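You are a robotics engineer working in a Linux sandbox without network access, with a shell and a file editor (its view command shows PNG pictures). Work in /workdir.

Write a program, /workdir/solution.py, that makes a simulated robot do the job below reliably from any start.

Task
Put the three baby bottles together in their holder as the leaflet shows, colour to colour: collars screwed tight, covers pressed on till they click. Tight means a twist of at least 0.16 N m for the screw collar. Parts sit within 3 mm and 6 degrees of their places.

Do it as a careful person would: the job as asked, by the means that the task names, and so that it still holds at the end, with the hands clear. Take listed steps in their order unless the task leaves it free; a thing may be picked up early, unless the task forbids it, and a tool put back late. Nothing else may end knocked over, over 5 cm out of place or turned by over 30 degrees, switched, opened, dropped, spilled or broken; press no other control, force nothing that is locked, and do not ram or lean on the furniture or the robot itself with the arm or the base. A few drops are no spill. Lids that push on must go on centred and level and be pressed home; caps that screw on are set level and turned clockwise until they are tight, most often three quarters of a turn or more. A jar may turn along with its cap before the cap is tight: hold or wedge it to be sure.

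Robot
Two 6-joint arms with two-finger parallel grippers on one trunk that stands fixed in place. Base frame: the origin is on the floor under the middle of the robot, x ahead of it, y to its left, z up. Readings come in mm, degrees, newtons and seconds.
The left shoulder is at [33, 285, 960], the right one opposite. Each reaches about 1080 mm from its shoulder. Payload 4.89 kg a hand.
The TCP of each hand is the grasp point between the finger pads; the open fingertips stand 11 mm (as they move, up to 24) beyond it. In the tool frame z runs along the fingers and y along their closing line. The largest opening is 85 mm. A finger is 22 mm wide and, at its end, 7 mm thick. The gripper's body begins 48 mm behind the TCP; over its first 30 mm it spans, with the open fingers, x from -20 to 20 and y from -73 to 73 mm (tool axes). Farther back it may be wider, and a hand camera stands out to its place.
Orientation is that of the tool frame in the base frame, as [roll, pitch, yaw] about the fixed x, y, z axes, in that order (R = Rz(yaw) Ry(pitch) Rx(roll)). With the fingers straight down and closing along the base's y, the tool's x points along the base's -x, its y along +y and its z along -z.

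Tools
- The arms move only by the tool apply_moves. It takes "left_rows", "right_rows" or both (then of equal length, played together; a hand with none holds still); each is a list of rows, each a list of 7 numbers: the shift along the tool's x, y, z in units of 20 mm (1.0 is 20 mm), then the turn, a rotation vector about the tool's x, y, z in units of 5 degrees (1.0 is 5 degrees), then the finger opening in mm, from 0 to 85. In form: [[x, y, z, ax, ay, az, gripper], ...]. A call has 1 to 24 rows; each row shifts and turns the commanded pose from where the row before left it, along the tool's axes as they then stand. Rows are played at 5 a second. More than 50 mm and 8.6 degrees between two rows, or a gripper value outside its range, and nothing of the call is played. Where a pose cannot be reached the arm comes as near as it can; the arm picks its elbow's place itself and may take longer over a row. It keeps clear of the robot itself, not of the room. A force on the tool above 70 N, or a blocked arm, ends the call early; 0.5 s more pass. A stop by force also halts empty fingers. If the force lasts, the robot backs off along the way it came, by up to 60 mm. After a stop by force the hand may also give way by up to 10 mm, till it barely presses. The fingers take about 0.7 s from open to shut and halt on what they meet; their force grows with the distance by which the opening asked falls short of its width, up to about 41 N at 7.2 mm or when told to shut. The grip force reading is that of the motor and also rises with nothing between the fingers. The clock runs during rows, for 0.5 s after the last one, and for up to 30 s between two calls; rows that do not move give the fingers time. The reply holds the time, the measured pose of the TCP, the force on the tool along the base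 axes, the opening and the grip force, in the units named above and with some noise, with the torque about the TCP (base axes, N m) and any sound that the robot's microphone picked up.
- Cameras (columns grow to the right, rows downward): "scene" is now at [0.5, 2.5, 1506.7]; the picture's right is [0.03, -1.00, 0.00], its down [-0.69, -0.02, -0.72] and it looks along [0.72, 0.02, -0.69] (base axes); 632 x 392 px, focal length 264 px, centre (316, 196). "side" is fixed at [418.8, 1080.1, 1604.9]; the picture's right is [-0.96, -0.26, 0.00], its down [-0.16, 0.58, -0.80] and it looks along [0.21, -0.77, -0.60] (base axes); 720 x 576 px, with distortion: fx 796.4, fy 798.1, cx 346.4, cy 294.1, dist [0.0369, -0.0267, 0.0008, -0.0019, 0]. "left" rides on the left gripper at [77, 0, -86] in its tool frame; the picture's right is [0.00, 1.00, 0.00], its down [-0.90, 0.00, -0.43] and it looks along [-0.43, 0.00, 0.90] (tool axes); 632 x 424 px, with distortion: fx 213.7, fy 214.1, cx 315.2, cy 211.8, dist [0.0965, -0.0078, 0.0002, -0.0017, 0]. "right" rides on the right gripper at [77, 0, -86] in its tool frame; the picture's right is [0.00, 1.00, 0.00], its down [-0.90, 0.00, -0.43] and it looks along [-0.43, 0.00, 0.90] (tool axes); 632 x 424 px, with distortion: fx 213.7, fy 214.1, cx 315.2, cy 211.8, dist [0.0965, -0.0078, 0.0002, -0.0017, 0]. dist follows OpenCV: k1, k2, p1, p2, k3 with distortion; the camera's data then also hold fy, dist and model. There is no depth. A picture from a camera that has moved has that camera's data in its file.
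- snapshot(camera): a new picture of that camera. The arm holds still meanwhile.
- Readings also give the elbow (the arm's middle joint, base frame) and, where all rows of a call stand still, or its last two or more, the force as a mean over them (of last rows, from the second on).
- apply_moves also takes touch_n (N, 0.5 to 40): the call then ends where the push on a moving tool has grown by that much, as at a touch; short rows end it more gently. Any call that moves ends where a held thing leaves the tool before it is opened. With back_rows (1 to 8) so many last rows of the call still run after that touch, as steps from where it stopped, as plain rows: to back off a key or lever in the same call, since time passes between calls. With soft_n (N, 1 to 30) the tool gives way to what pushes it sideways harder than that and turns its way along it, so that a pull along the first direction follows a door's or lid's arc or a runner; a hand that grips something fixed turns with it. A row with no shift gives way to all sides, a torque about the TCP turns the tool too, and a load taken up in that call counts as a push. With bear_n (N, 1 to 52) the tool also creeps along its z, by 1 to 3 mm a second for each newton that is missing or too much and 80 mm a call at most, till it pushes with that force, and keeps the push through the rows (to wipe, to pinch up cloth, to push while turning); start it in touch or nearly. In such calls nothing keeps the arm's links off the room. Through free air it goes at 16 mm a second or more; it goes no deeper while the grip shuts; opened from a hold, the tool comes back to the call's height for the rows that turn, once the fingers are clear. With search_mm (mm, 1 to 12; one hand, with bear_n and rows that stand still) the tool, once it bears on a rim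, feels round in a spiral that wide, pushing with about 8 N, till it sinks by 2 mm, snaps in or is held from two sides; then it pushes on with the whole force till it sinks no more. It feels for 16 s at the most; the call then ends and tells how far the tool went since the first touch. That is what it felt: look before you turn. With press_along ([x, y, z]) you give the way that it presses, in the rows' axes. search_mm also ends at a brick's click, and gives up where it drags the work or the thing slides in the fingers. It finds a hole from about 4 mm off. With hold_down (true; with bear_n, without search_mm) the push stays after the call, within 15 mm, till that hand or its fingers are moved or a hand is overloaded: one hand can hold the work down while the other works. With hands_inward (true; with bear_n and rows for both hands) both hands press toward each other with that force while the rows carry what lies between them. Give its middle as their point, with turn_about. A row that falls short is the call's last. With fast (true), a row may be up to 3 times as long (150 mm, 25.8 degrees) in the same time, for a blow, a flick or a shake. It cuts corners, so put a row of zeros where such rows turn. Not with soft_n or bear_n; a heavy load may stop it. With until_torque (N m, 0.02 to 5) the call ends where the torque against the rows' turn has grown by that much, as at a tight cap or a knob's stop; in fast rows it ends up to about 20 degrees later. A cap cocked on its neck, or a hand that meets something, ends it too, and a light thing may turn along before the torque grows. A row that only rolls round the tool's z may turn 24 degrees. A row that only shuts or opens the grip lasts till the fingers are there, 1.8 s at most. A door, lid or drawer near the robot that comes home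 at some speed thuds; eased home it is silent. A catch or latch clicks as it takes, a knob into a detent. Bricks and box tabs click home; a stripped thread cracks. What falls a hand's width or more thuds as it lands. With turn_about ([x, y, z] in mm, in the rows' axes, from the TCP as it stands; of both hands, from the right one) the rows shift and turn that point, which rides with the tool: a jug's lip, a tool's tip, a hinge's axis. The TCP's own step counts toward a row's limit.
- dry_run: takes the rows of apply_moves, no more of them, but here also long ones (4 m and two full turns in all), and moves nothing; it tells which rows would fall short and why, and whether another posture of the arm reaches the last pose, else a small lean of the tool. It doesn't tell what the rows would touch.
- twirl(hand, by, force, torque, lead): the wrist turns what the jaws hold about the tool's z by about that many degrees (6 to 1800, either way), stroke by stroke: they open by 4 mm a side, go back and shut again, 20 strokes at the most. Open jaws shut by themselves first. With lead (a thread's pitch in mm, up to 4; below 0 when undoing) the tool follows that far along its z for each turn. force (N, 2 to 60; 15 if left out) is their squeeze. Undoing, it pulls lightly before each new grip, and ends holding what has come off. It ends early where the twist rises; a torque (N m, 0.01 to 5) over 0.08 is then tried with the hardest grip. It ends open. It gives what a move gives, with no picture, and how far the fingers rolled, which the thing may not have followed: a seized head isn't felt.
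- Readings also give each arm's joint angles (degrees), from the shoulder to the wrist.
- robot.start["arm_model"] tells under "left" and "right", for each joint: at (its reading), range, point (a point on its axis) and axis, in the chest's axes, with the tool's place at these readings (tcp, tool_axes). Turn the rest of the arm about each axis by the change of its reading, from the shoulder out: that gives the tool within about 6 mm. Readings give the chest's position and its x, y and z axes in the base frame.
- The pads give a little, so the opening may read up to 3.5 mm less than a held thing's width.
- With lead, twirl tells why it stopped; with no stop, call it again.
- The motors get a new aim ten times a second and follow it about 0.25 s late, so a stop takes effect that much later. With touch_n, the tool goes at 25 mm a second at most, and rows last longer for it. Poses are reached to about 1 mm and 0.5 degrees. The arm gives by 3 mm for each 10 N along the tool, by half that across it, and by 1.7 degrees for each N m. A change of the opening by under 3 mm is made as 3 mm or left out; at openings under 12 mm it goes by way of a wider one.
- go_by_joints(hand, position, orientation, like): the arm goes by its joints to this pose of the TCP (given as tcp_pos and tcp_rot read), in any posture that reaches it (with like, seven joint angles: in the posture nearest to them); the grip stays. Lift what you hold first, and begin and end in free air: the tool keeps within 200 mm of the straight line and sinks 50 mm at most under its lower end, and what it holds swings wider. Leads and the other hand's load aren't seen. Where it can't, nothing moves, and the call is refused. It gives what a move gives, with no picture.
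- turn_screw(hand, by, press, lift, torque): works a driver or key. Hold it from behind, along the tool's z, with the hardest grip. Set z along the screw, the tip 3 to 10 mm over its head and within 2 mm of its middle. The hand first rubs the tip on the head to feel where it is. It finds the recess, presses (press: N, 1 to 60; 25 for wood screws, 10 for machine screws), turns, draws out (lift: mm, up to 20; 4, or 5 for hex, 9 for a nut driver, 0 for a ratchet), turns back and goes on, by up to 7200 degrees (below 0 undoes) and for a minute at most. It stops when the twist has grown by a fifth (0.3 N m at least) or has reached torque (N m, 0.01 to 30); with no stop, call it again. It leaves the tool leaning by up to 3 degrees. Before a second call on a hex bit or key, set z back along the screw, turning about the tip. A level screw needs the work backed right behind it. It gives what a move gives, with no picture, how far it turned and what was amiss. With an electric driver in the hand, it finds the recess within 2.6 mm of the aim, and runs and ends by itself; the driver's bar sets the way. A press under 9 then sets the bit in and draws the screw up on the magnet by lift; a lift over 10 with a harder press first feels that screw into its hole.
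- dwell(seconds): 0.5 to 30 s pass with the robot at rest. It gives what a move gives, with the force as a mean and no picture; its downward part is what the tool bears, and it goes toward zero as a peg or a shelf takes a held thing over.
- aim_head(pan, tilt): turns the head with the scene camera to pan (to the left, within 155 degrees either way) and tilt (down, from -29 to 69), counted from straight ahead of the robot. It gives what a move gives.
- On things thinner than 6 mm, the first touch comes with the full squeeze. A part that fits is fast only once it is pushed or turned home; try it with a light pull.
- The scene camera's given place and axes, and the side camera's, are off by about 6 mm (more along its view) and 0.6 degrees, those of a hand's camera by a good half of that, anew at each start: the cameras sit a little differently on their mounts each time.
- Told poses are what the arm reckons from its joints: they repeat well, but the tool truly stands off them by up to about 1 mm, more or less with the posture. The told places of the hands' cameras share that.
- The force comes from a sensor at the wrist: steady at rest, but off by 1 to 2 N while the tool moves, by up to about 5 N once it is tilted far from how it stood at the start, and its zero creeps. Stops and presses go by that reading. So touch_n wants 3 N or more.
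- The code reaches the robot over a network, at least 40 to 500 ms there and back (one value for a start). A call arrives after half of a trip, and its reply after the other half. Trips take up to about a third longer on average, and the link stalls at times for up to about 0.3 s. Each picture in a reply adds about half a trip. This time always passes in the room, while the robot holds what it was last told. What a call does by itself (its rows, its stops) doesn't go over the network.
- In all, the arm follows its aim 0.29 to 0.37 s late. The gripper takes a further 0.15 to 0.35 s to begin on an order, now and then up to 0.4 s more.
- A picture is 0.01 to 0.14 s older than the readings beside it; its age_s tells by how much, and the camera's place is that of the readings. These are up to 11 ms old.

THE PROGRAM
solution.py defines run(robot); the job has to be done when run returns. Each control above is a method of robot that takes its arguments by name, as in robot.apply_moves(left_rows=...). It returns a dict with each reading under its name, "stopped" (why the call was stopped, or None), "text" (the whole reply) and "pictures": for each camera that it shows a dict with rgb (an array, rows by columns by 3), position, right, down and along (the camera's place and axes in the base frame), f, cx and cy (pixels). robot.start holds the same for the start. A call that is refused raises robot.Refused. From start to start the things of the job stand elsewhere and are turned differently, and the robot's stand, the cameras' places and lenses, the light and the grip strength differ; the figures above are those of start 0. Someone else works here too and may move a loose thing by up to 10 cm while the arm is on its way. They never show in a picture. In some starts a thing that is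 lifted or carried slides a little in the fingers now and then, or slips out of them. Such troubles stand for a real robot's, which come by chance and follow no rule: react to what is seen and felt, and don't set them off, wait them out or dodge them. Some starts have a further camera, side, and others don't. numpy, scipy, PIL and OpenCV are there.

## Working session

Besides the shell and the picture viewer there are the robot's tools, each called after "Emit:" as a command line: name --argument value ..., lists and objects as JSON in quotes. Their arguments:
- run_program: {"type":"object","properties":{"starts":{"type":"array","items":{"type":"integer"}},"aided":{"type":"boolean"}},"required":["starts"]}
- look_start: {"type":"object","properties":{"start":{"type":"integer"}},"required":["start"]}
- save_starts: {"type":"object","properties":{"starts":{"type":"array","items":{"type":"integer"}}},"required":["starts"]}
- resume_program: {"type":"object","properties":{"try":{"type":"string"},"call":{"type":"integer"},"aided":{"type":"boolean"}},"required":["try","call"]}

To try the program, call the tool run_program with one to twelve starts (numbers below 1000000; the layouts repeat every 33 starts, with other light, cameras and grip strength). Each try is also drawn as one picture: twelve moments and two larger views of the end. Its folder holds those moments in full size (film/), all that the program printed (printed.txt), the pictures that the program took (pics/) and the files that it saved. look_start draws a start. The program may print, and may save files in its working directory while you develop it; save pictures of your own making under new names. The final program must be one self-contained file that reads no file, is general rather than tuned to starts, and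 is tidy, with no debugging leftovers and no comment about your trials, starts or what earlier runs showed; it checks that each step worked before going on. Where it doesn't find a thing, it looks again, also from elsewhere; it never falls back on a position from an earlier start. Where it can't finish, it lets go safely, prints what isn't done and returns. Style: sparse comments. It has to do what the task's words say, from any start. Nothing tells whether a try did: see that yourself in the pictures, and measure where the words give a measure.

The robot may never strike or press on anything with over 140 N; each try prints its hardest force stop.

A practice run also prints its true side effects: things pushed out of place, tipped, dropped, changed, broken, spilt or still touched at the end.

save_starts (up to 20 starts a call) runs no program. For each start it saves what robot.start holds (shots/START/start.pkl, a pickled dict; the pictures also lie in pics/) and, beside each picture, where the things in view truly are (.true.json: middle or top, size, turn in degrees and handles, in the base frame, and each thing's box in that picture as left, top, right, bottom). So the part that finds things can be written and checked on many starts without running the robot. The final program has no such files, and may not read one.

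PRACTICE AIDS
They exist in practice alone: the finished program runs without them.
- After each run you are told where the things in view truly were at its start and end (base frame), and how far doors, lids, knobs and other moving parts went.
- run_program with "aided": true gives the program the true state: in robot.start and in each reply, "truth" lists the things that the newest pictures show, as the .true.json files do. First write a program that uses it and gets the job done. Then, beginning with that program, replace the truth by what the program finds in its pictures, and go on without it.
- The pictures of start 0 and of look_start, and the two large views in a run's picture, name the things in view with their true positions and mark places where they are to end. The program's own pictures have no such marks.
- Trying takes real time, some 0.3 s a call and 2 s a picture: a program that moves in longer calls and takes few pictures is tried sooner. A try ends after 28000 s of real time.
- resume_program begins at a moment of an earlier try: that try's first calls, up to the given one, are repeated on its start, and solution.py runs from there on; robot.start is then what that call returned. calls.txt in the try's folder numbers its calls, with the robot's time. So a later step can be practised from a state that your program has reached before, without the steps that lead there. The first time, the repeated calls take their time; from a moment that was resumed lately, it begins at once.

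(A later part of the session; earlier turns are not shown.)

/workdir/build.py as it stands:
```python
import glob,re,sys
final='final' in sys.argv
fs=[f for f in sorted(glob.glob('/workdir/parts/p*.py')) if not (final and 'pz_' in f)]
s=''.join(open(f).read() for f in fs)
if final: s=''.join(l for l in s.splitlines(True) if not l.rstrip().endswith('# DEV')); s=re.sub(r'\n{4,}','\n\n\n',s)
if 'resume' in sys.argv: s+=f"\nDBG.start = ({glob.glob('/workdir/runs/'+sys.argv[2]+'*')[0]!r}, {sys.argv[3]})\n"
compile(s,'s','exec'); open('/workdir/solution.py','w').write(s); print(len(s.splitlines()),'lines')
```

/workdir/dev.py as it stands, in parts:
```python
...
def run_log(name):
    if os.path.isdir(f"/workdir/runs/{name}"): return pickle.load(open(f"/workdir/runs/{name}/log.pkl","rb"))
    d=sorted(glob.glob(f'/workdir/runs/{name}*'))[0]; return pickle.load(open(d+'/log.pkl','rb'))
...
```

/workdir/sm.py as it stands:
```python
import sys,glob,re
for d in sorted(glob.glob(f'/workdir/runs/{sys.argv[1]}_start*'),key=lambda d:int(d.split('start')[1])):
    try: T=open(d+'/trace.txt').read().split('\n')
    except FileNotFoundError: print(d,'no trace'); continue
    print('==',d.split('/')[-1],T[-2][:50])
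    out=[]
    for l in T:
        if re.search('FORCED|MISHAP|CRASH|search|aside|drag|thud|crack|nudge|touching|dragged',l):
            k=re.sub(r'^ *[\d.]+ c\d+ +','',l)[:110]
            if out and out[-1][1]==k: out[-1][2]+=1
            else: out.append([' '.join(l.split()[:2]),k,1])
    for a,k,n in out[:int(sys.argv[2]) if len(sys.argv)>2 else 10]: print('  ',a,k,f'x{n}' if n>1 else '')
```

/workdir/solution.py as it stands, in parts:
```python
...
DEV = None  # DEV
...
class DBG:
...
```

```bash
cd /workdir; python sm.py 036 8; grep "placed beige" runs/036_start119/trace.txt | cut -c1-150; python - <<'EOF'
import dev; from dev import *
L,P=run_log('036_start119')
for i in range(len(P)-14,len(P)):
    print(i,P[i]['t'],[(t['centre'],t['tilt']) for t in P[i]['truth'] if t['name']=='rubber teat'])
EOF
grep -v " stack \|CHECK" runs/036_start114/trace.txt | grep -B8 -A3 "fingers missed" | cut -c1-170
```

```text
== 036_start114  934.1 c480 END real 652.24 cpu 73.24
   414.5 c209 search 1 [<beige teat [ 840.6 -250.2  768.3] t1 s1.05>] 
   414.5 c209 MISHAP the fingers missed the teat 
== 036_start115  956.8 c444 END real 666.97 cpu 75.97
== 036_start116 1002.8 c452 END real 680.90 cpu 63.72
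== 036_start117 1196.7 c550 END real 793.44 cpu 94.83
   47.8 c26 drag [-21.4  18.    0. ] left 0.77 
   196.5 c82 TEXT heard: thud stop4 the held thing left the tool; the commanded pose is now the measured one 
   198.2 c83 MISHAP the bottle slipped out of the fingers 
   213.8 c91 search 1 [<pink bottle [956.7 195.1 766. ] t91 s0.70>] 
   213.8 c91 plan aside <pink bottle [956.7 195.1 766. ] t91 s0.70> left -75 2.12 1.29 <pink bottle [748.    8.  766.9] t90 
   291.1 c119 search 1 [<pink bottle [748.    7.4 765.9] t91 s0.76>] 
   739.7 c335 TEXT heard: thud stop4 the held thing left the tool; the commanded pose is now the measured one 
   741.4 c336 MISHAP the collar slipped out of the fingers 
== 036_start118  960.3 c498 END real 672.84 cpu 77.15
   190.7 c92 plan aside <blue vent [ 828.7 -285.2  757.9] t71 s0.70> right 75 0.76 0.63 <blue vent [ 780.  -484.   753.7] t 
   226.1 c104 TEXT heard: thud stop4 the held thing left the tool; the commanded pose is now the measured one 
   227.8 c105 MISHAP the vent slipped out of the fingers 
   242.6 c114 search 1 [<blue vent [ 826.7 -469.1  753.8] t77 s0.73>] 
   817.2 c417 TEXT heard: thud stop10 the held thing left the tool; the commanded pose is now the measured one 
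   818.8 c418 MISHAP the cover slipped out of the fingers 
   831.5 c426 search 1 [<yellow cover [858.8 228.4 765.7] t90 s0.70>] 
== 036_start119  999.3 c471 END real 682.75 cpu 63.93
   47.4 c26 drag [-12.9  15.3   0. ] left 0.76 
 447.3 c207    p45 placed beige teat s1.05/96 d [-1.1 -1.2  1.6] a0.9 err [-0.1 -1.4  1.4] tilt 1/0
 498.9 c232    p49 placed beige teat s1.12/98 d [-0.6 -2.1  2.1] a0.6 err [-0.5 -1.8  1.9] tilt 1/0
 550.3 c257    p52 placed beige teat s1.01/99 d [-1.   0.9  1.5] a0.7 err [-0.7  0.2  1.3] tilt 1/0
 567.6 c265    p56 placed beige teat s1.01/205 d [-0.8  0.   0.6] a1.0 err [-0.1 -1.   0.4] tilt 1/0
 567.6 c265    p56 placed beige teat s1.05/248 d [-0.   0.3  0.1] a0.6 err [ 0.3 -0.3 -0.1] tilt 1/0
 567.6 c265    p56 placed beige teat s0.99/248 d [ 0.8 -0.9  0.9] a1.2 err [ 0.7 -0.6  0.7] tilt 1/0
59 608.5 [([793.0, 94.0, 876.0], 0), ([707.0, 104.0, 876.0], 0), ([878.0, 87.0, 876.0], 0)]
60 664.5 [([793.0, 94.0, 876.0], 0), ([707.0, 103.0, 876.0], 0), ([878.0, 87.0, 876.0], 0)]
61 682.6 [([793.0, 94.0, 876.0], 0), ([707.0, 103.0, 876.0], 0), ([878.0, 87.0, 876.0], 0)]
62 699.3 [([793.0, 94.0, 876.0], 0), ([706.0, 104.0, 876.0], 0), ([878.0, 87.0, 876.0], 0)]
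63 757.1 [([793.0, 94.0, 876.0], 0), ([707.0, 104.0, 876.0], 0), ([878.0, 86.0, 876.0], 0)]
64 775.2 [([793.0, 94.0, 876.0], 0), ([707.0, 104.0, 876.0], 0), ([878.0, 86.0, 876.0], 0)]
65 800.6 [([793.0, 94.0, 876.0], 0), ([707.0, 104.0, 876.0], 0), ([877.0, 84.0, 876.0], 0)]
66 847.6 [([793.0, 94.0, 876.0], 0), ([878.0, 85.0, 876.0], 0)]
67 866.2 [([793.0, 94.0, 876.0], 0), ([707.0, 104.0, 876.0], 0), ([878.0, 85.0, 876.0], 0)]
68 897.2 [([793.0, 94.0, 876.0], 0), ([878.0, 85.0, 876.0], 0)]
69 914.9 [([793.0, 94.0, 876.0], 0), ([878.0, 85.0, 876.0], 0)]
70 917.1 [([793.0, 94.0, 876.0], 0), ([878.0, 85.0, 876.0], 0)]
71 950.9 [([793.0, 94.0, 876.0], 0), ([878.0, 85.0, 876.0], 0)]
72 968.4 [([793.0, 94.0, 876.0], 0), ([878.0, 85.0, 876.0], 0)]
 380.8 c190    p41 holder blue vent s0.23/117 d [0.2 0.3 0. ] a0.0 err [-1.3  0.7  0.1] tilt 0/0
 380.8 c190    p41 placed beige teat s0.82/98 d [ 0.2 -0.   1.5] a1.5 err [-0.  -0.4  1.3] tilt 1/0
 380.8 c190    p41 holder beige teat s0.49/214 d [-0.2 -0.1  0.1] a0.0 err [-0.5 -0.4 -0.1] tilt 0/0
 380.8 c190 plan <beige teat [ 903.2 -214.7  767.9] t1 s0.83> right 0 5.75 0.17 
 385.8 c193    p42 target beige teat s1.03/84 d [ 0.3 -0.1  0.2] a0.6 err [-0.4  0.2  0.1] tilt 1/0
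 393.3 c197 at part [ 0.68 -0.4  -0.21] None
 394.7 c198 gripped 18.90 [0.2 0.2 0.4]
 414.5 c209 search 1 [<beige teat [ 840.6 -250.2  768.3] t1 s1.05>]
 414.5 c209 MISHAP the fingers missed the teat
 414.5 c209 plan <beige teat [ 840.6 -250.2  768.3] t1 s1.05> right -15 5.62 0.90 
 422.9 c212    p47 target beige teat s1.08/87 d [-0.3 -0.3  0.2] a0.6 err [-0.7  0.5  0.6] tilt 0/0
 430.5 c216 at part [-0.25  0.22 -0.32] None
```

```bash
cd /workdir; ls; python build.py final; grep -c "DEV\|DBG" solution.py; wc solution.py; awk 'length>128' solution.py | wc -l
```

```text
build.py
cal1.pkl
cal1.py
cal2.py
cal3.pkl
cal3.py
cam0.py
dev.py
ed.py
holdset.py
map.py
mont.py
parts
parts_025
parts_027
parts_028
parts_029
parts_030
parts_033
pics
rep.py
runs
shapes0.py
shots
show.py
sm.py
solution.py
src
start0
stats.py
stats2.py
t1.py
t_21.py
t_21b.py
t_bad.py
t_col.py
t_dbg.py
t_drops.py
t_find.py
t_find2.py
t_high.py
t_hold.py
t_init.py
t_mc.py
t_mc2.py
t_mem.py
t_nook.py
t_nook2.py
t_plan.py
t_s7.py
t_s7b.py
t_search.py
t_search2.py
t_shift.py
t_teat.py
t_x.py
t_y.py
t_y2.py
t_y3.py
t_y4.py
t_y5.py
t_y6.py
t_y7.py
t_z1.py
t_z2.py
t_z3.py
t_z4.py
t_zone.py
tab.py
tf.sh
v
v_hold.py
2012 lines
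0
  2012  12713 103633 solution.py
1
```

```bash
cd /workdir; sed -n 1,560p solution.py
```

```text
"""Assembles three baby bottles in their holder: bottles, vent tubes, teats, collars, covers.

The hand cameras survey the table, and models of the parts are fitted to their pictures. Each part is looked at
before it is taken, in the fingers, and on its stack; one that is moved or slips is searched for and taken anew.
Lengths are in mm, angles in degrees, forces in N. Places are in the robot's base frame.
"""
import collections
import functools
import itertools

import cv2
import numpy as np
from scipy import ndimage
from scipy.spatial.transform import Rotation

HANDS = ('left', 'right')
COLOURS = ('green', 'pink', 'yellow')
TABLE, MAT, PLATE = 740.0, 748.0, 752.0
UP = np.array([0.0, 0.0, 1.0])
norm = np.linalg.norm


def unit(v):
    return v / np.maximum(norm(v, axis=-1, keepdims=True), 1e-9)


def turn(rotvec):
    return Rotation.from_rotvec(np.radians(rotvec)).as_matrix()


def turn_of(R):
    return np.degrees(Rotation.from_matrix(R).as_rotvec())


def angle_between(a, b):
    return float(np.degrees(np.arccos(np.clip(unit(a) @ unit(b), -1, 1))))


def heading(azimuth, tilt=90.0):
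    """The direction that leans from the vertical by tilt, toward azimuth."""
    a, t = np.radians(azimuth), np.radians(tilt)
    return np.array([np.cos(a) * np.sin(t), np.sin(a) * np.sin(t), np.cos(t)])


def frame_about(axis):
    x, y, z = axis
    first = unit(np.array([z, 0.0, -x]) if abs(y) < 0.9 else np.array([0.0, z, -y]))
    a, b, c = first
    return np.array([first, [y * c - z * b, z * a - x * c, x * b - y * a], axis]).T


def frame_with(axis, side):
    side = unit(side - axis * (side @ axis))
    return np.column_stack([np.cross(side, axis), side, axis])


# ---------------------------------------------------------------- shapes

class Shape:
    """A solid of revolution, from its counter-clockwise outline of (radius, height) corners."""
    CELL = 0.25

    def __init__(self, outline):
        self.corner = np.array(outline, float)
        self.step = np.roll(self.corner, -1, 0) - self.corner
        self.normal = unit(self.step[:, ::-1] * [1, -1])
        before = np.roll(self.normal, 1, 0)
        bend = np.arctan2(before[:, 0] * self.normal[:, 1] - before[:, 1] * self.normal[:, 0],
                          (before * self.normal).sum(1))
        self.convex, self.sharp = bend > 0, abs(bend) > 0.8
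        self.bisector = before + self.normal
        self.radius, self.top = self.corner.max(0)
        self.foot = self.corner[:, 1].min()
        self.reach = np.arange(0.9, np.hypot(2 * self.radius, self.top - self.foot), 1.3)
        solid = np.zeros((int(self.top / self.CELL) + 8, int(self.radius / self.CELL) + 8), np.uint8)
        cv2.fillPoly(solid, [np.int32((self.corner / self.CELL + [0, 3]) * 16)], 1, shift=4)
        self.solid = cv2.erode(solid, np.ones((3, 3), np.uint8)) > 0

    @functools.lru_cache(maxsize=None)
    def skin(self, spacing, lift=0.0):
        """Points spread over the outer surface, raised off it by lift."""
        points = []
        for corner, step, normal in zip(self.corner, self.step, self.normal):
            count = int(np.ceil(norm(step) / spacing)) * (normal[0] > -0.1)
            for k in range(count):
                r, z = corner + step * (k + 0.5) / count + normal * lift
                around = np.linspace(0, 2 * np.pi, max(int(2 * np.pi * r / spacing), 1), endpoint=False) + k
                points += [(max(r, 0) * np.cos(a), max(r, 0) * np.sin(a), z) for a in around]
        return np.array(points)

    def blocks(self, points, ways):
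        """Which of the rays, given in the shape's own frame, pass through it."""
        p = points[:, None].astype(np.float32) + ways[:, None].astype(np.float32) * self.reach[:, None].astype(np.float32)
        rows = np.clip(p[..., 2] / self.CELL + 3.5, 0, self.solid.shape[0] - 1).astype(int)
        cols = np.minimum(np.hypot(p[..., 0], p[..., 1]) / self.CELL + 0.5, self.solid.shape[1] - 1).astype(int)
        return self.solid[rows, cols].any(1)

    def edges(self, eye, spacing):
        """The edges seen from eye: points, tangents, outward normals, and whether they are on the outline."""
        r, z = self.corner.T
        nr, nz = self.normal.T
        rho, phi0 = max(np.hypot(eye[0], eye[1]), 1e-6), np.arctan2(eye[1], eye[0])
        count = np.clip(2 * np.pi * r / spacing, 6, 72).astype(int) * (r > 0)
        i = np.repeat(np.arange(len(r)), count)
        phi = (np.arange(len(i)) - np.repeat(np.cumsum(count) - count, count) + 0.5) * 2 * np.pi / count[i]
        dr, dz = rho * np.cos(phi) - r[i], eye[2] - z[i]
        front, front_before = nr[i] * dr + nz[i] * dz > 0, nr[i - 1] * dr + nz[i - 1] * dz > 0
        keep = ((front != front_before) & self.convex[i]) | (front & front_before & self.sharp[i])
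        i, phi, crease = i[keep], phi[keep], (front & front_before)[keep]

        limb = (r - nz * (eye[2] - z) / np.where(abs(nr) > 1e-6, nr, 1e-6)) / rho
        count = np.round(norm(self.step, axis=1) / spacing).astype(int) * ((abs(limb) < 0.98) & (nr > 0) & (r > 0))
        j = np.repeat(np.arange(len(r)), count)
        share = np.tile((np.arange(len(j)) - np.repeat(np.cumsum(count) - count, count) + 0.5) / count[j], 2)
        phi = np.concatenate([phi, np.arccos(limb[j]), -np.arccos(limb[j])]) + phi0
        j = np.tile(j, 2)

        c, s = np.cos(phi), np.sin(phi)

        def swept(rz):
            return np.stack([rz[:, 0] * c, rz[:, 0] * s, rz[:, 1]], 1)

        points = swept(np.vstack([self.corner[i], self.corner[j] + self.step[j] * share[:, None]]))
        outward = swept(np.vstack([self.bisector[i], self.normal[j]]))
        tangent = swept(np.vstack([np.zeros((len(i), 2)), self.step[j]]))
        tangent[:len(i), 0], tangent[:len(i), 1] = -s[:len(i)], c[:len(i)]
        way = unit(eye - points)
        seen = ~self.blocks(points, way)
        outline = ~np.concatenate([crease, np.zeros(len(j), bool)]) & ~self.blocks(points, -way)
        return points[seen], tangent[seen], outward[seen], outline[seen]


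class Band(Shape):
    """The coloured band round a bottle, of which only the near side shows."""

    def edges(self, eye, spacing):
        points, tangent, outward, _ = super().edges(eye, spacing)
        near = (points * (eye - points))[:, :2].sum(1) > -1
        outward[abs(outward[:, 2]) > 0.5, :2] = 0
        return points[near], tangent[near], outward[near], near[near]


class Glass(Shape):
    def edges(self, eye, spacing):
        edges = super().edges(eye, spacing)
        bare = (edges[0][:, 2] < SHAPES['band'].foot) | (edges[0][:, 2] > SHAPES['band'].top)
        return [column[bare] for column in edges]


SHAPES = dict(
    band=Band([(0, 28), (26.2, 28), (26.2, 62), (0, 62)]),
    shoulder=Shape([(0, 62), (26, 62), (26, 76), (0, 76)]),
    bottle=Glass([(0, 0), (24, 0), (25.7, 2), (25.9, 76), (20.3, 84), (20, 102), (17.8, 102), (17.6, 84), (0, 84)]),
    vent=Shape([(0, 0), (2.4, 0), (3.9, 2.3), (3.9, 62), (15, 62), (17.3, 68), (19, 68), (19, 70), (10, 70), (10, 82),
                (8.2, 84), (0, 84)]),
    teat=Shape([(11, 0), (19, 0), (19, 3), (14, 3), (14, 16), (12.6, 21), (5.6, 28.6), (5.2, 33), (6, 36.5), (4.8, 39.6),
                (0, 39.6), (0, 18), (11, 16)]),
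    collar=Shape([(21.3, 0), (24.5, 0), (24.5, 13.5), (22.5, 13.5), (22.5, 18.3), (21.5, 19.5), (14.8, 19.5),
                  (14.8, 16.3), (21.3, 16.3)]),
    cover=Shape([(23, 0), (24.8, 0), (24.8, 22), (22.5, 40), (17, 46), (0, 46), (0, 43), (14, 42), (20, 37), (23, 22)]),
    ring=Shape([(27.4, 0), (29.4, 0), (29.4, 18), (27.8, 18)]),
    peg=Shape([(4.8, 0), (8, 0), (8, 66), (4.8, 66)]))


# ---------------------------------------------------------------- the gripper's shape, in the tool frame

def finger_reach(width):
    """How far the fingertips stand beyond the TCP."""
    return np.sqrt(57.5 ** 2 - (width / 2 - 5.7) ** 2) - 33.0


def finger_links(width):
    """Each link of the two fingers as a (y, z) outline and half its width in x."""
    y, tip = width / 2, finger_reach(width)
    links = [([(y, tip), (y + 7, tip), (y + 10, tip - 36), (y, tip - 38)], 11),
             ([(y + 7, tip - 3), (y + 12.5, tip - 8), (y + 12.5, tip - 36), (y + 7, tip - 36)], 6),
             ([(y + 1, tip - 38), (y + 12, tip - 33), (y + 31, tip - 47), (y + 30, tip - 56), (y + 2, tip - 50)], 14),
             ([(y + 2, tip - 40), (y + 13, tip - 42), (20, -82), (7, -76)], 20),
             ([(y + 19, tip - 52), (y + 32, tip - 50), (y * 0.3 + 56, -92 + (85 - width) * 0.28), (30, -90)], 14)]
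    return [(np.array(outline) * [side, 1], half) for outline, half in links for side in (1, -1)]


def prism(outline, half, spacing):
    """Points on the sides of a (y, z) outline drawn out along x."""
    rim = np.vstack([np.linspace(a, b, int(np.ceil(norm(b - a) / spacing)), endpoint=False)
                     for a, b in zip(outline, np.roll(outline, -1, 0))])
    return np.array([(x, y, z) for x in np.linspace(-half, half, int(np.ceil(2 * half / spacing)) + 1) for y, z in rim])


def box(x, y, z, spacing):
    return prism(np.array([(-y, z[0]), (y, z[0]), (y, z[1]), (-y, z[1])]), np.ptp(x) / 2, spacing) + [np.mean(x), 0, 0]


@functools.lru_cache(maxsize=None)
def hand_points(opening, width):
    """Points on the hand as it closes from opening to width: x, y, z and the extra room that each wants."""
    links = finger_links(opening)
    barrel = [heading(azimuth) * 38 + UP * z for azimuth in range(0, 360, 24) for z in range(-100, -261, -20)]
    groups = [([prism(*link, 5.5) for link in links[:4] + finger_links(width)[:2]], 0),
              ([prism(*link, 10) for link in links[4:]], 2),
              ([box((-20, 20), 22, (-52, -100), 14), box((63, 98), 16, (-85, -118), 12), box((38, 63), 10, (-105, -125), 14),
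                box((-54, -28), 18, (-83, -123), 14), np.array(barrel)], 6)]
    return np.vstack([np.column_stack([p, np.full(len(p), extra)]) for points, extra in groups for p in points])


# ---------------------------------------------------------------- pictures

WOOD_TINT, WOOD_WARMTH = np.array([0.18, 0.0, -0.35]), 0.0225


def ramp(x, low, high):
    return np.clip((x - low) / (high - low), 0, 1)


class Camera:
    """What is learnt about one camera: how it sits on its mount, and its colour cast."""

    def __init__(self):
        self.mount = np.zeros(6)
        self.gain = np.ones(3, np.float32)


class View:
    def __init__(self, picture, camera, tool=None, width=None):
        self.camera = camera
        self.told_eye = np.array(picture['position'], float)
        self.told_axes = Rotation.from_matrix([picture['right'], picture['down'], picture['along']]).as_matrix()
        self.focal = np.array([picture['f'], picture.get('fy', picture['f'])])
        self.middle = np.array([picture['cx'], picture['cy']])
        self.dist = np.array(picture.get('dist', np.zeros(5)), float)
        self.raw = cv2.GaussianBlur(np.asarray(picture['rgb'], np.float32), (0, 0), 0.7)
        self.size = np.array(self.raw.shape[1::-1])
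        self.sway = np.zeros(6)
        self.tool, self.width, self.maps = tool, width, {}
        self.aim()
        self.clear = np.ones(self.raw.shape[:2], np.uint8)
        if tool is not None:
            self.mask_hand(width)

    def aim(self):
        error = self.camera.mount + self.sway
        self.eye = self.told_eye + error[:3] @ self.told_axes
        self.axes = turn(error[3:]).T @ self.told_axes

    def project(self, points, slopes=False):
        c = (points - self.eye) @ self.axes.T
        depth = np.maximum(c[:, 2:], 1e-3)
        xy = np.clip(c[:, :2] / depth, -1.9, 1.9)
        k1, k2, p1, p2, _ = self.dist
        r2 = (xy * xy).sum(1, keepdims=True)
        scale = 1 + r2 * (k1 + k2 * r2) + 2 * (xy @ [p2, p1])[:, None]
        pixel = (xy * scale + r2 * [p2, p1]) * self.focal + self.middle
        pixel[c[:, 2] < 15] = -999
        if not slopes:
            return pixel
        bend = scale[..., None] * np.eye(2) + (2 * k1 + 4 * k2 * r2)[..., None] * xy[:, :, None] * xy[:, None]
        bend *= self.focal[:, None] / depth[..., None]
        return pixel, np.concatenate([bend, -bend @ xy[..., None]], 2), c

    def mask_hand(self, width):
        place, axes = self.tool
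        for outline, half in finger_links(width):
            pixels = self.project(place + np.array([(x, y, z) for y, z in outline for x in (-half, half)]) @ axes.T)
            cv2.fillConvexPoly(self.clear, cv2.convexHull(np.int32(pixels[pixels[:, 0] > -999])), 0)
        self.clear[int(self.project((place + axes @ [20, 0, -50])[None])[0, 1]):] = 0
        self.clear = cv2.erode(self.clear, np.ones((13, 13), np.uint8))

    def inside(self, pixel, margin=1):
        return ((pixel >= margin) & (pixel < self.size - 1 - margin)).all(1)

    def at(self, image, pixel):
        p = np.clip(pixel + 0.5, 0, self.size - 1).astype(int)
        return image[p[:, 1], p[:, 0]]

    def sees(self, pixel):
        return self.inside(pixel) & (self.at(self.clear, pixel) > 0)

    def sees_held(self, pixel, points):
        x, y, _ = ((points - self.tool[0]) @ self.tool[1]).T
        return self.sees(pixel) | self.inside(pixel, 3) & ((abs(y) < self.width / 2 - 1) | (x > 13))

    def map(self, name):
        """How much each pixel looks like the named material, from 0 to 255."""
        if not self.maps:
            self.maps = {key: np.uint8(255 * like + 0.5) for key, like in materials(self.raw * self.camera.gain).items()}
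        return self.maps[name]

    def like(self, names, pixel):
        column, row = np.clip(pixel + 0.5, 0, self.size - 1).astype(int).T
        return np.array([self.map(name)[row, column] for name in names]) / np.float32(255)


def materials(rgb):
    hue, saturation, value = cv2.split(cv2.cvtColor(rgb + 2, cv2.COLOR_RGB2HSV))
    lit = ramp(value, 10, 24)

    def tone(middle, spread, dull, vivid):
        return ramp(abs((hue - middle + 180) % 360 - 180), spread + 8, spread) * ramp(saturation, dull, vivid) * lit

    r, g, b = cv2.split(np.log(cv2.GaussianBlur(rgb, (0, 0), 0.8) + 2))
    warmth = r - g - 0.45 * (g - b)
    yellow = tone(51, 10, 0.3, 0.42) * ramp(warmth, -0.09, -0.17)
    cloth = np.maximum(tone(20, 6, 0.56, 0.66), tone(280, 22, 0.15, 0.25))
    blue = tone(214, 14, 0.25, 0.35) * ramp(b - g, 0.19, 0.29)
    beige = tone(42, 10, 0.14, 0.22) * (1 - yellow) * (1 - cloth)
    glare = tone(46, 8, 0.18, 0.3) * ramp(warmth, 0.0, -0.05) * ramp(value, 160, 205)
    wood = beige * ramp(saturation, 0.3, 0.38) * ramp(abs(warmth - 0.035), 0.05, 0.035)
    wood_warmth = (cv2.blur(wood * warmth, (141, 141)) + 0.02 * WOOD_WARMTH) / (cv2.blur(wood, (141, 141)) + 0.02)
    rubber = beige * ramp(wood_warmth - warmth, 0.015, 0.045)
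    mat = tone(200, 22, 0.05, 0.12) * (1 - blue)
    glass = ramp(saturation, 0.22, 0.12) * lit
    return dict(green=tone(128, 28, 0.16, 0.3), pink=tone(340, 16, 0.16, 0.3), yellow=yellow, blue=blue, beige=beige,
                rubber=rubber, mat=mat, glass=glass, cloth=cloth, paper=ramp(saturation, 0.38, 0.26) * lit,
                glaring=np.maximum(yellow, glare), background=np.minimum(0.4 + 0.6 * (beige - rubber + mat) - 0.25 * glass, 1))


def patch_name(colour):
    """The map that tells this colour from the table's."""
    return 'rubber' if colour == 'beige' else colour


def balance(views):
    """Sets the camera's colour gains so that the table's wood has its usual tint."""
    spots = np.stack(np.meshgrid(np.arange(500, 1000, 8.0), np.arange(-600, 700, 8.0), TABLE), -1).reshape(-1, 3)
    tints = []
    for view in views:
        pixel = view.project(spots)
        rgb = view.at(view.raw, pixel[view.sees(pixel)]) + 2
        tint = np.log(rgb / rgb[:, 1:2])
        tints.append(tint[(abs(tint - WOOD_TINT) < 0.18).all(1) & (rgb[:, 0] > 60) & (rgb[:, 0] < 245)])
    views[0].camera.gain = np.float32(np.exp(WOOD_TINT - np.median(np.vstack(tints), 0)))
    for view in views:
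        view.maps = {}


# ---------------------------------------------------------------- fitting shapes to pictures

# How far something may plausibly shift along and turn about three axes.
FREE = np.array([6.0, 6.0, 6.0, 12.0, 12.0, 12.0])
TUMBLED = np.array([4.0, 4.0, 2.0, 20.0, 20.0, 20.0])
STANDING = np.array([6.0, 6.0, 0.05, 0.05, 0.05, 0.05])
NUDGED = np.array([2.0, 2.0, 0.7, 2.0, 2.0, 3.0])
HELD = np.array([4.0, 1.0, 4.0, 0.3, 8.0, 0.3])
SLIDING = np.array([6.0, 6.0, 0.3, 0.05, 0.05, 3.0])
MOUNTED = np.array([4.0, 4.0, 4.0, 0.5, 0.5, 0.5])
SWAYING = np.array([0.3, 0.3, 0.3, 0.06, 0.06, 0.06])
HEART = dict(ring=9, peg=33, bottle=45, vent=68, teat=14, collar=10, cover=23)


class Thing:
    """A part: foot is the middle of its underside, axis points from there to its top."""

    def __init__(self, kind, colour, foot, axis=UP):
        self.kind, self.colour = kind, colour
        self.foot, self.axis = np.array(foot, float), np.array(axis, float)
        self.shape = SHAPES[kind]
        self.score = self.seen = 0.0

    @property
    def middle(self):
        return self.foot + self.axis * self.shape.top / 2

    @property
    def heart(self):
        """The middle of the part's bulk."""
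        return self.foot + self.axis * HEART[self.kind]

    @property
    def tilt(self):
        return angle_between(self.axis, UP)

    @property
    def lowest(self):
        r, z = self.shape.corner.T
        return self.foot[2] + (z * self.axis[2] - r * np.hypot(*self.axis[:2])).min()

    def copy(self):
        return Thing(self.kind, self.colour, self.foot, self.axis)

    def move(self, change, pivot):
        rotation = turn(change[3:])
        self.foot, self.axis = pivot + change[:3] + rotation @ (self.foot - pivot), rotation @ self.axis

    def skin(self, spacing, lift=0.0):
        return self.foot + self.shape.skin(spacing, lift) @ frame_about(self.axis).T

    def layers(self):
        if self.kind == 'bottle':
            return [(SHAPES['band'], self.colour, 1.0), (self.shape, 'glass', 0.5)]
        return [(self.shape, self.colour, 1.0)]

    def hides(self, points, eye, shape=None):
        frame = frame_about(self.axis)
        way = unit(points - eye)
        size = self.shape.reach[-1] / 2
        along = way @ (self.middle - eye)
        near = (norm(eye + way * along[:, None] - self.middle, axis=1) < size) & (along < norm(points - eye, axis=1) + size)
        hidden = np.zeros(len(points), bool)
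        if near.any():
            start = eye + way[near] * np.minimum(along + size, norm(points - eye, axis=1))[near, None]
            hidden[near] = (shape or self.shape).blocks((start - self.foot) @ frame, -way[near] @ frame)
        return hidden


def expected_edges(view, thing, others=(), held=False):
    """Where the thing's edges should show: for each layer, its material and weight, then arrays over the edge points."""
    frame = frame_about(thing.axis)
    if held and thing.kind == 'teat' and view.width > 14:
        frame = frame_with(thing.axis, view.tool[1][:, 1]) * [1, min((view.width + 0.7) / 28, 1), 1]  # the grip flattens it
    per_pixel = norm(thing.middle - view.eye) / view.focal[0]
    for shape, material, trust in thing.layers():
        points, tangent, outward, outline = shape.edges(np.linalg.solve(frame, view.eye - thing.foot), 3.0 * per_pixel)
        points = thing.foot + points @ frame.T
        pixel, slopes, c = view.project(points, True)
        keep = view.sees_held(pixel, points) if held else view.sees(pixel)
        for other in others:
            if other is not thing and keep.any():
                keep[keep] = ~other.hides(points[keep], view.eye)
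        if keep.sum() < 4:
            continue
        to_camera = (view.axes @ frame).T
        run = unit(np.einsum('nij,nj->ni', slopes[keep], tangent[keep] @ to_camera))
        across = run[:, ::-1] * [1, -1]
        slope = np.einsum('ni,nij->nj', across, slopes[keep])
        side = np.where((slope * (outward[keep] @ to_camera)).sum(1) < 0, -1, 1)[:, None]
        yield material, trust, points[keep], c[keep], pixel[keep], slopes[keep], across * side, slope * side, outline[keep]


def slide(things, views, reach, others=(), tool=None):
    """Shifts the things, over the table or between the tool's pads, to where their outlines best enclose their colours."""
    steps = np.arange(-reach, reach + 1, 2.0)
    shifts = np.stack(np.meshgrid(steps, steps), -1).reshape(-1, 2) @ (np.eye(3)[:2] if tool is None else tool.T[::2])
    worth = np.zeros(len(shifts))
    for view, thing in itertools.product(views, things):
        for material, trust, _, _, pixel, slopes, across, _, outline in expected_edges(view, thing, others, tool is not None):
            moved = pixel[outline, None] + np.einsum('nij,mj->nmi', slopes[outline], shifts @ view.axes.T)
            for side in (-1, 1):
                looks = view.like([patch_name(material)], (moved + 2 * side * across[outline, None]).reshape(-1, 2))
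                worth -= side * trust * looks.reshape(-1, len(shifts)).sum(0)
    for thing in things:
        thing.foot = thing.foot + shifts[np.argmax(worth - 0.01 * norm(shifts, axis=1))]


def sample(image, pixels):
    return cv2.remap(image, pixels, None, cv2.INTER_LINEAR, borderMode=cv2.BORDER_REPLICATE)


def match_edges(view, thing, span, others=(), held=False):
    """Pairs the thing's expected edges with edges in the picture, at most span mm across them."""
    per_pixel = norm(thing.middle - view.eye) / view.focal[0]
    found = []
    for material, trust, points, c, pixel, _, across, slope, outline in expected_edges(view, thing, others, held):
        reach = float(np.clip(span / per_pixel, 1.5, 14))
        offsets = np.arange(-np.ceil(reach) - 2, np.ceil(reach) + 2.1, 0.5)
        lines = np.float32(pixel[:, None] + across[:, None] * offsets[:, None])
        aside = np.float32(across[:, None, ::-1] * [0.8, -0.8])
        colour = sample(view.raw, lines - aside) + sample(view.raw, lines + aside)
        like = sample(view.map('glaring' if material == 'yellow' else material), lines) / np.float32(255)
        change = norm(colour[:, 2:] - colour[:, :-2], axis=2)
        level = norm(colour, axis=2).mean(1, keepdims=True) + 60
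        here, before, after = change[:, 3:-3], change[:, 2:-4], change[:, 4:-2]
        inner, outer, offsets = np.maximum(like[:, :-8], like[:, 1:-7]), like[:, 8:], offsets[4:-4]
        strength = ramp(here / level, 0.008, 0.05) * ((here >= before) & (here > after)) * (0.1 + 0.9 * inner)
        if material in COLOURS + ('blue',):
            strength *= np.where(outline[:, None], 1 - 0.7 * outer, 0.5)
        best = np.argmax(strength * (1 + np.sqrt(here / level) * 3) * np.exp(-0.5 * (offsets / reach) ** 2), 1)
        n = np.arange(len(best))
        a, b, d = before[n, best], here[n, best], after[n, best]
        offset = offsets[best] + np.clip(0.25 * (d - a) / np.maximum(2 * b - a - d, 1e-6), -0.25, 0.25)
        found.append((points, c, slope, offset, strength[n, best] * trust, np.where(outline, 1.0, 0.5) * trust))
    return [np.concatenate(column) for column in zip(*found)]


def motion_rows(match, view, pivot):
    """How the matched edges move in the picture as their thing shifts, and turns about the pivot."""
    slope = match[2] @ view.axes
    return np.hstack([slope, np.radians(np.cross(match[0] - pivot, slope))])


def edge_weights(match, left, scale):
    return match[4] / (1 + (left / scale) ** 2) ** 2


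def fit(things, views, spans, slack, others=(), tool=None):
    """Moves the things as one body onto their edges in the views and returns the share of edges found.

    The slack is along the base's axes, or the tool's if they are held.
    """
    axes = np.kron(np.eye(2), np.eye(3) if tool is None else tool)
    stiffness = axes / np.square(slack) @ axes.T
    total, score, seen = np.zeros(6), 0.0, 0.0
    for span in spans:
        pivot = np.mean([thing.heart for thing in things], 0)
        matches = [(view, match_edges(view, thing, span, others, tool is not None)) for view in views for thing in things]
        matches = [(view, match) for view, match in matches if match]
        if not matches:
            break
        rows = np.vstack([motion_rows(match, view, pivot) for view, match in matches])
        match = [np.concatenate(column) for column in zip(*[match for _, match in matches])]
        change = np.zeros(6)
        for narrow in (1, 2, 4):
            weight = edge_weights(match, match[3] - rows @ change, np.maximum(span * norm(match[2], axis=1) / narrow, 1.0)) / 2
            change = np.linalg.solve(rows.T * weight @ rows + stiffness, rows.T @ (weight * match[3]) - stiffness @ total)
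        for thing in things:
            thing.move(change, pivot)
        total += change
        seen = match[5].sum()
        score = edge_weights(match, match[3] - rows @ change, 1.5).sum() / max(seen, 20)
    for thing in things:
        thing.score, thing.seen = score, seen
    return score


def coloured(thing, points, eye):
    """Which of the points lie behind the thing's coloured part."""
    if thing.kind == 'bottle':
        return thing.hides(points, eye, SHAPES['band']) & ~thing.hides(points, eye, SHAPES['shoulder'])
    return thing.hides(points, eye)


def filled(thing, views, others):
    """How well the thing's silhouette matches a patch of its colour in the views, from 0 to 1."""
    steps = np.linspace(-0.7, 0.7, 29) * thing.shape.reach[-1]
    shared = either = 1e-6
    for view in views:
        sight = frame_about(unit(thing.middle - view.eye))
        screen = thing.middle + np.stack(np.broadcast_arrays(steps[:, None], steps, 0), -1).reshape(-1, 3) @ sight.T
        screen = screen[view.sees(view.project(screen))]
        behind = view.eye + (screen - view.eye) * 1.3
        inside = coloured(thing, behind, view.eye)
        judged = np.ones(len(screen), bool)
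        for other in others:
            judged &= ~other.hides(np.where(inside[:, None], screen, behind), view.eye)
        like = view.like([patch_name(thing.colour)], view.project(screen))[0] * judged
        shared += like[inside].sum()
        either += (inside & judged).sum() + like[~inside].sum()
    return shared / either


def fit_held(part, view):
    """Where the part lies between the pads; it may have slid down or swung since it was where it is thought to be."""
    place, axes = view.tool
    sight = frame_about(unit(part.heart - view.eye))
    steps = np.arange(-0.6, 0.6, 0.018)
    screen = view.eye + 400 * np.stack(np.broadcast_arrays(steps[:, None], steps, 1), -1).reshape(-1, 3) @ sight.T
    pixel = view.project(screen)
    like = view.like([patch_name(part.colour)], pixel)[0]
    worth = (like - 0.5 * view.sees(pixel)) * view.inside(pixel)
    worth /= max(coloured(part, screen, view.eye).sum(), 100)
    down, trials = -way_out(axes), []
    for drop, swing in [(0, 0)] + list(itertools.product((0, 11, 22), (0, -12, 12, -25, 25))):
        trial = part.copy()
        trial.move(np.append(down * drop, axes[:, 1] * swing), place + axes[:, 2] * 14)
        if trials:
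            slide([trial], [view], 6, tool=axes)
        fit([trial], [view], (4, 3, 2, 1.5), HELD, tool=axes)
        shift = trial.heart - part.heart
        sideways = shift - down * max(shift @ down, 0)
        unlikely = norm(shift) / 300 + norm(sideways) / 100 + angle_between(trial.axis, part.axis) / 200
        evidence = worth[coloured(trial, screen, view.eye)].sum() + trial.score * np.sqrt(trial.seen) / 10
```

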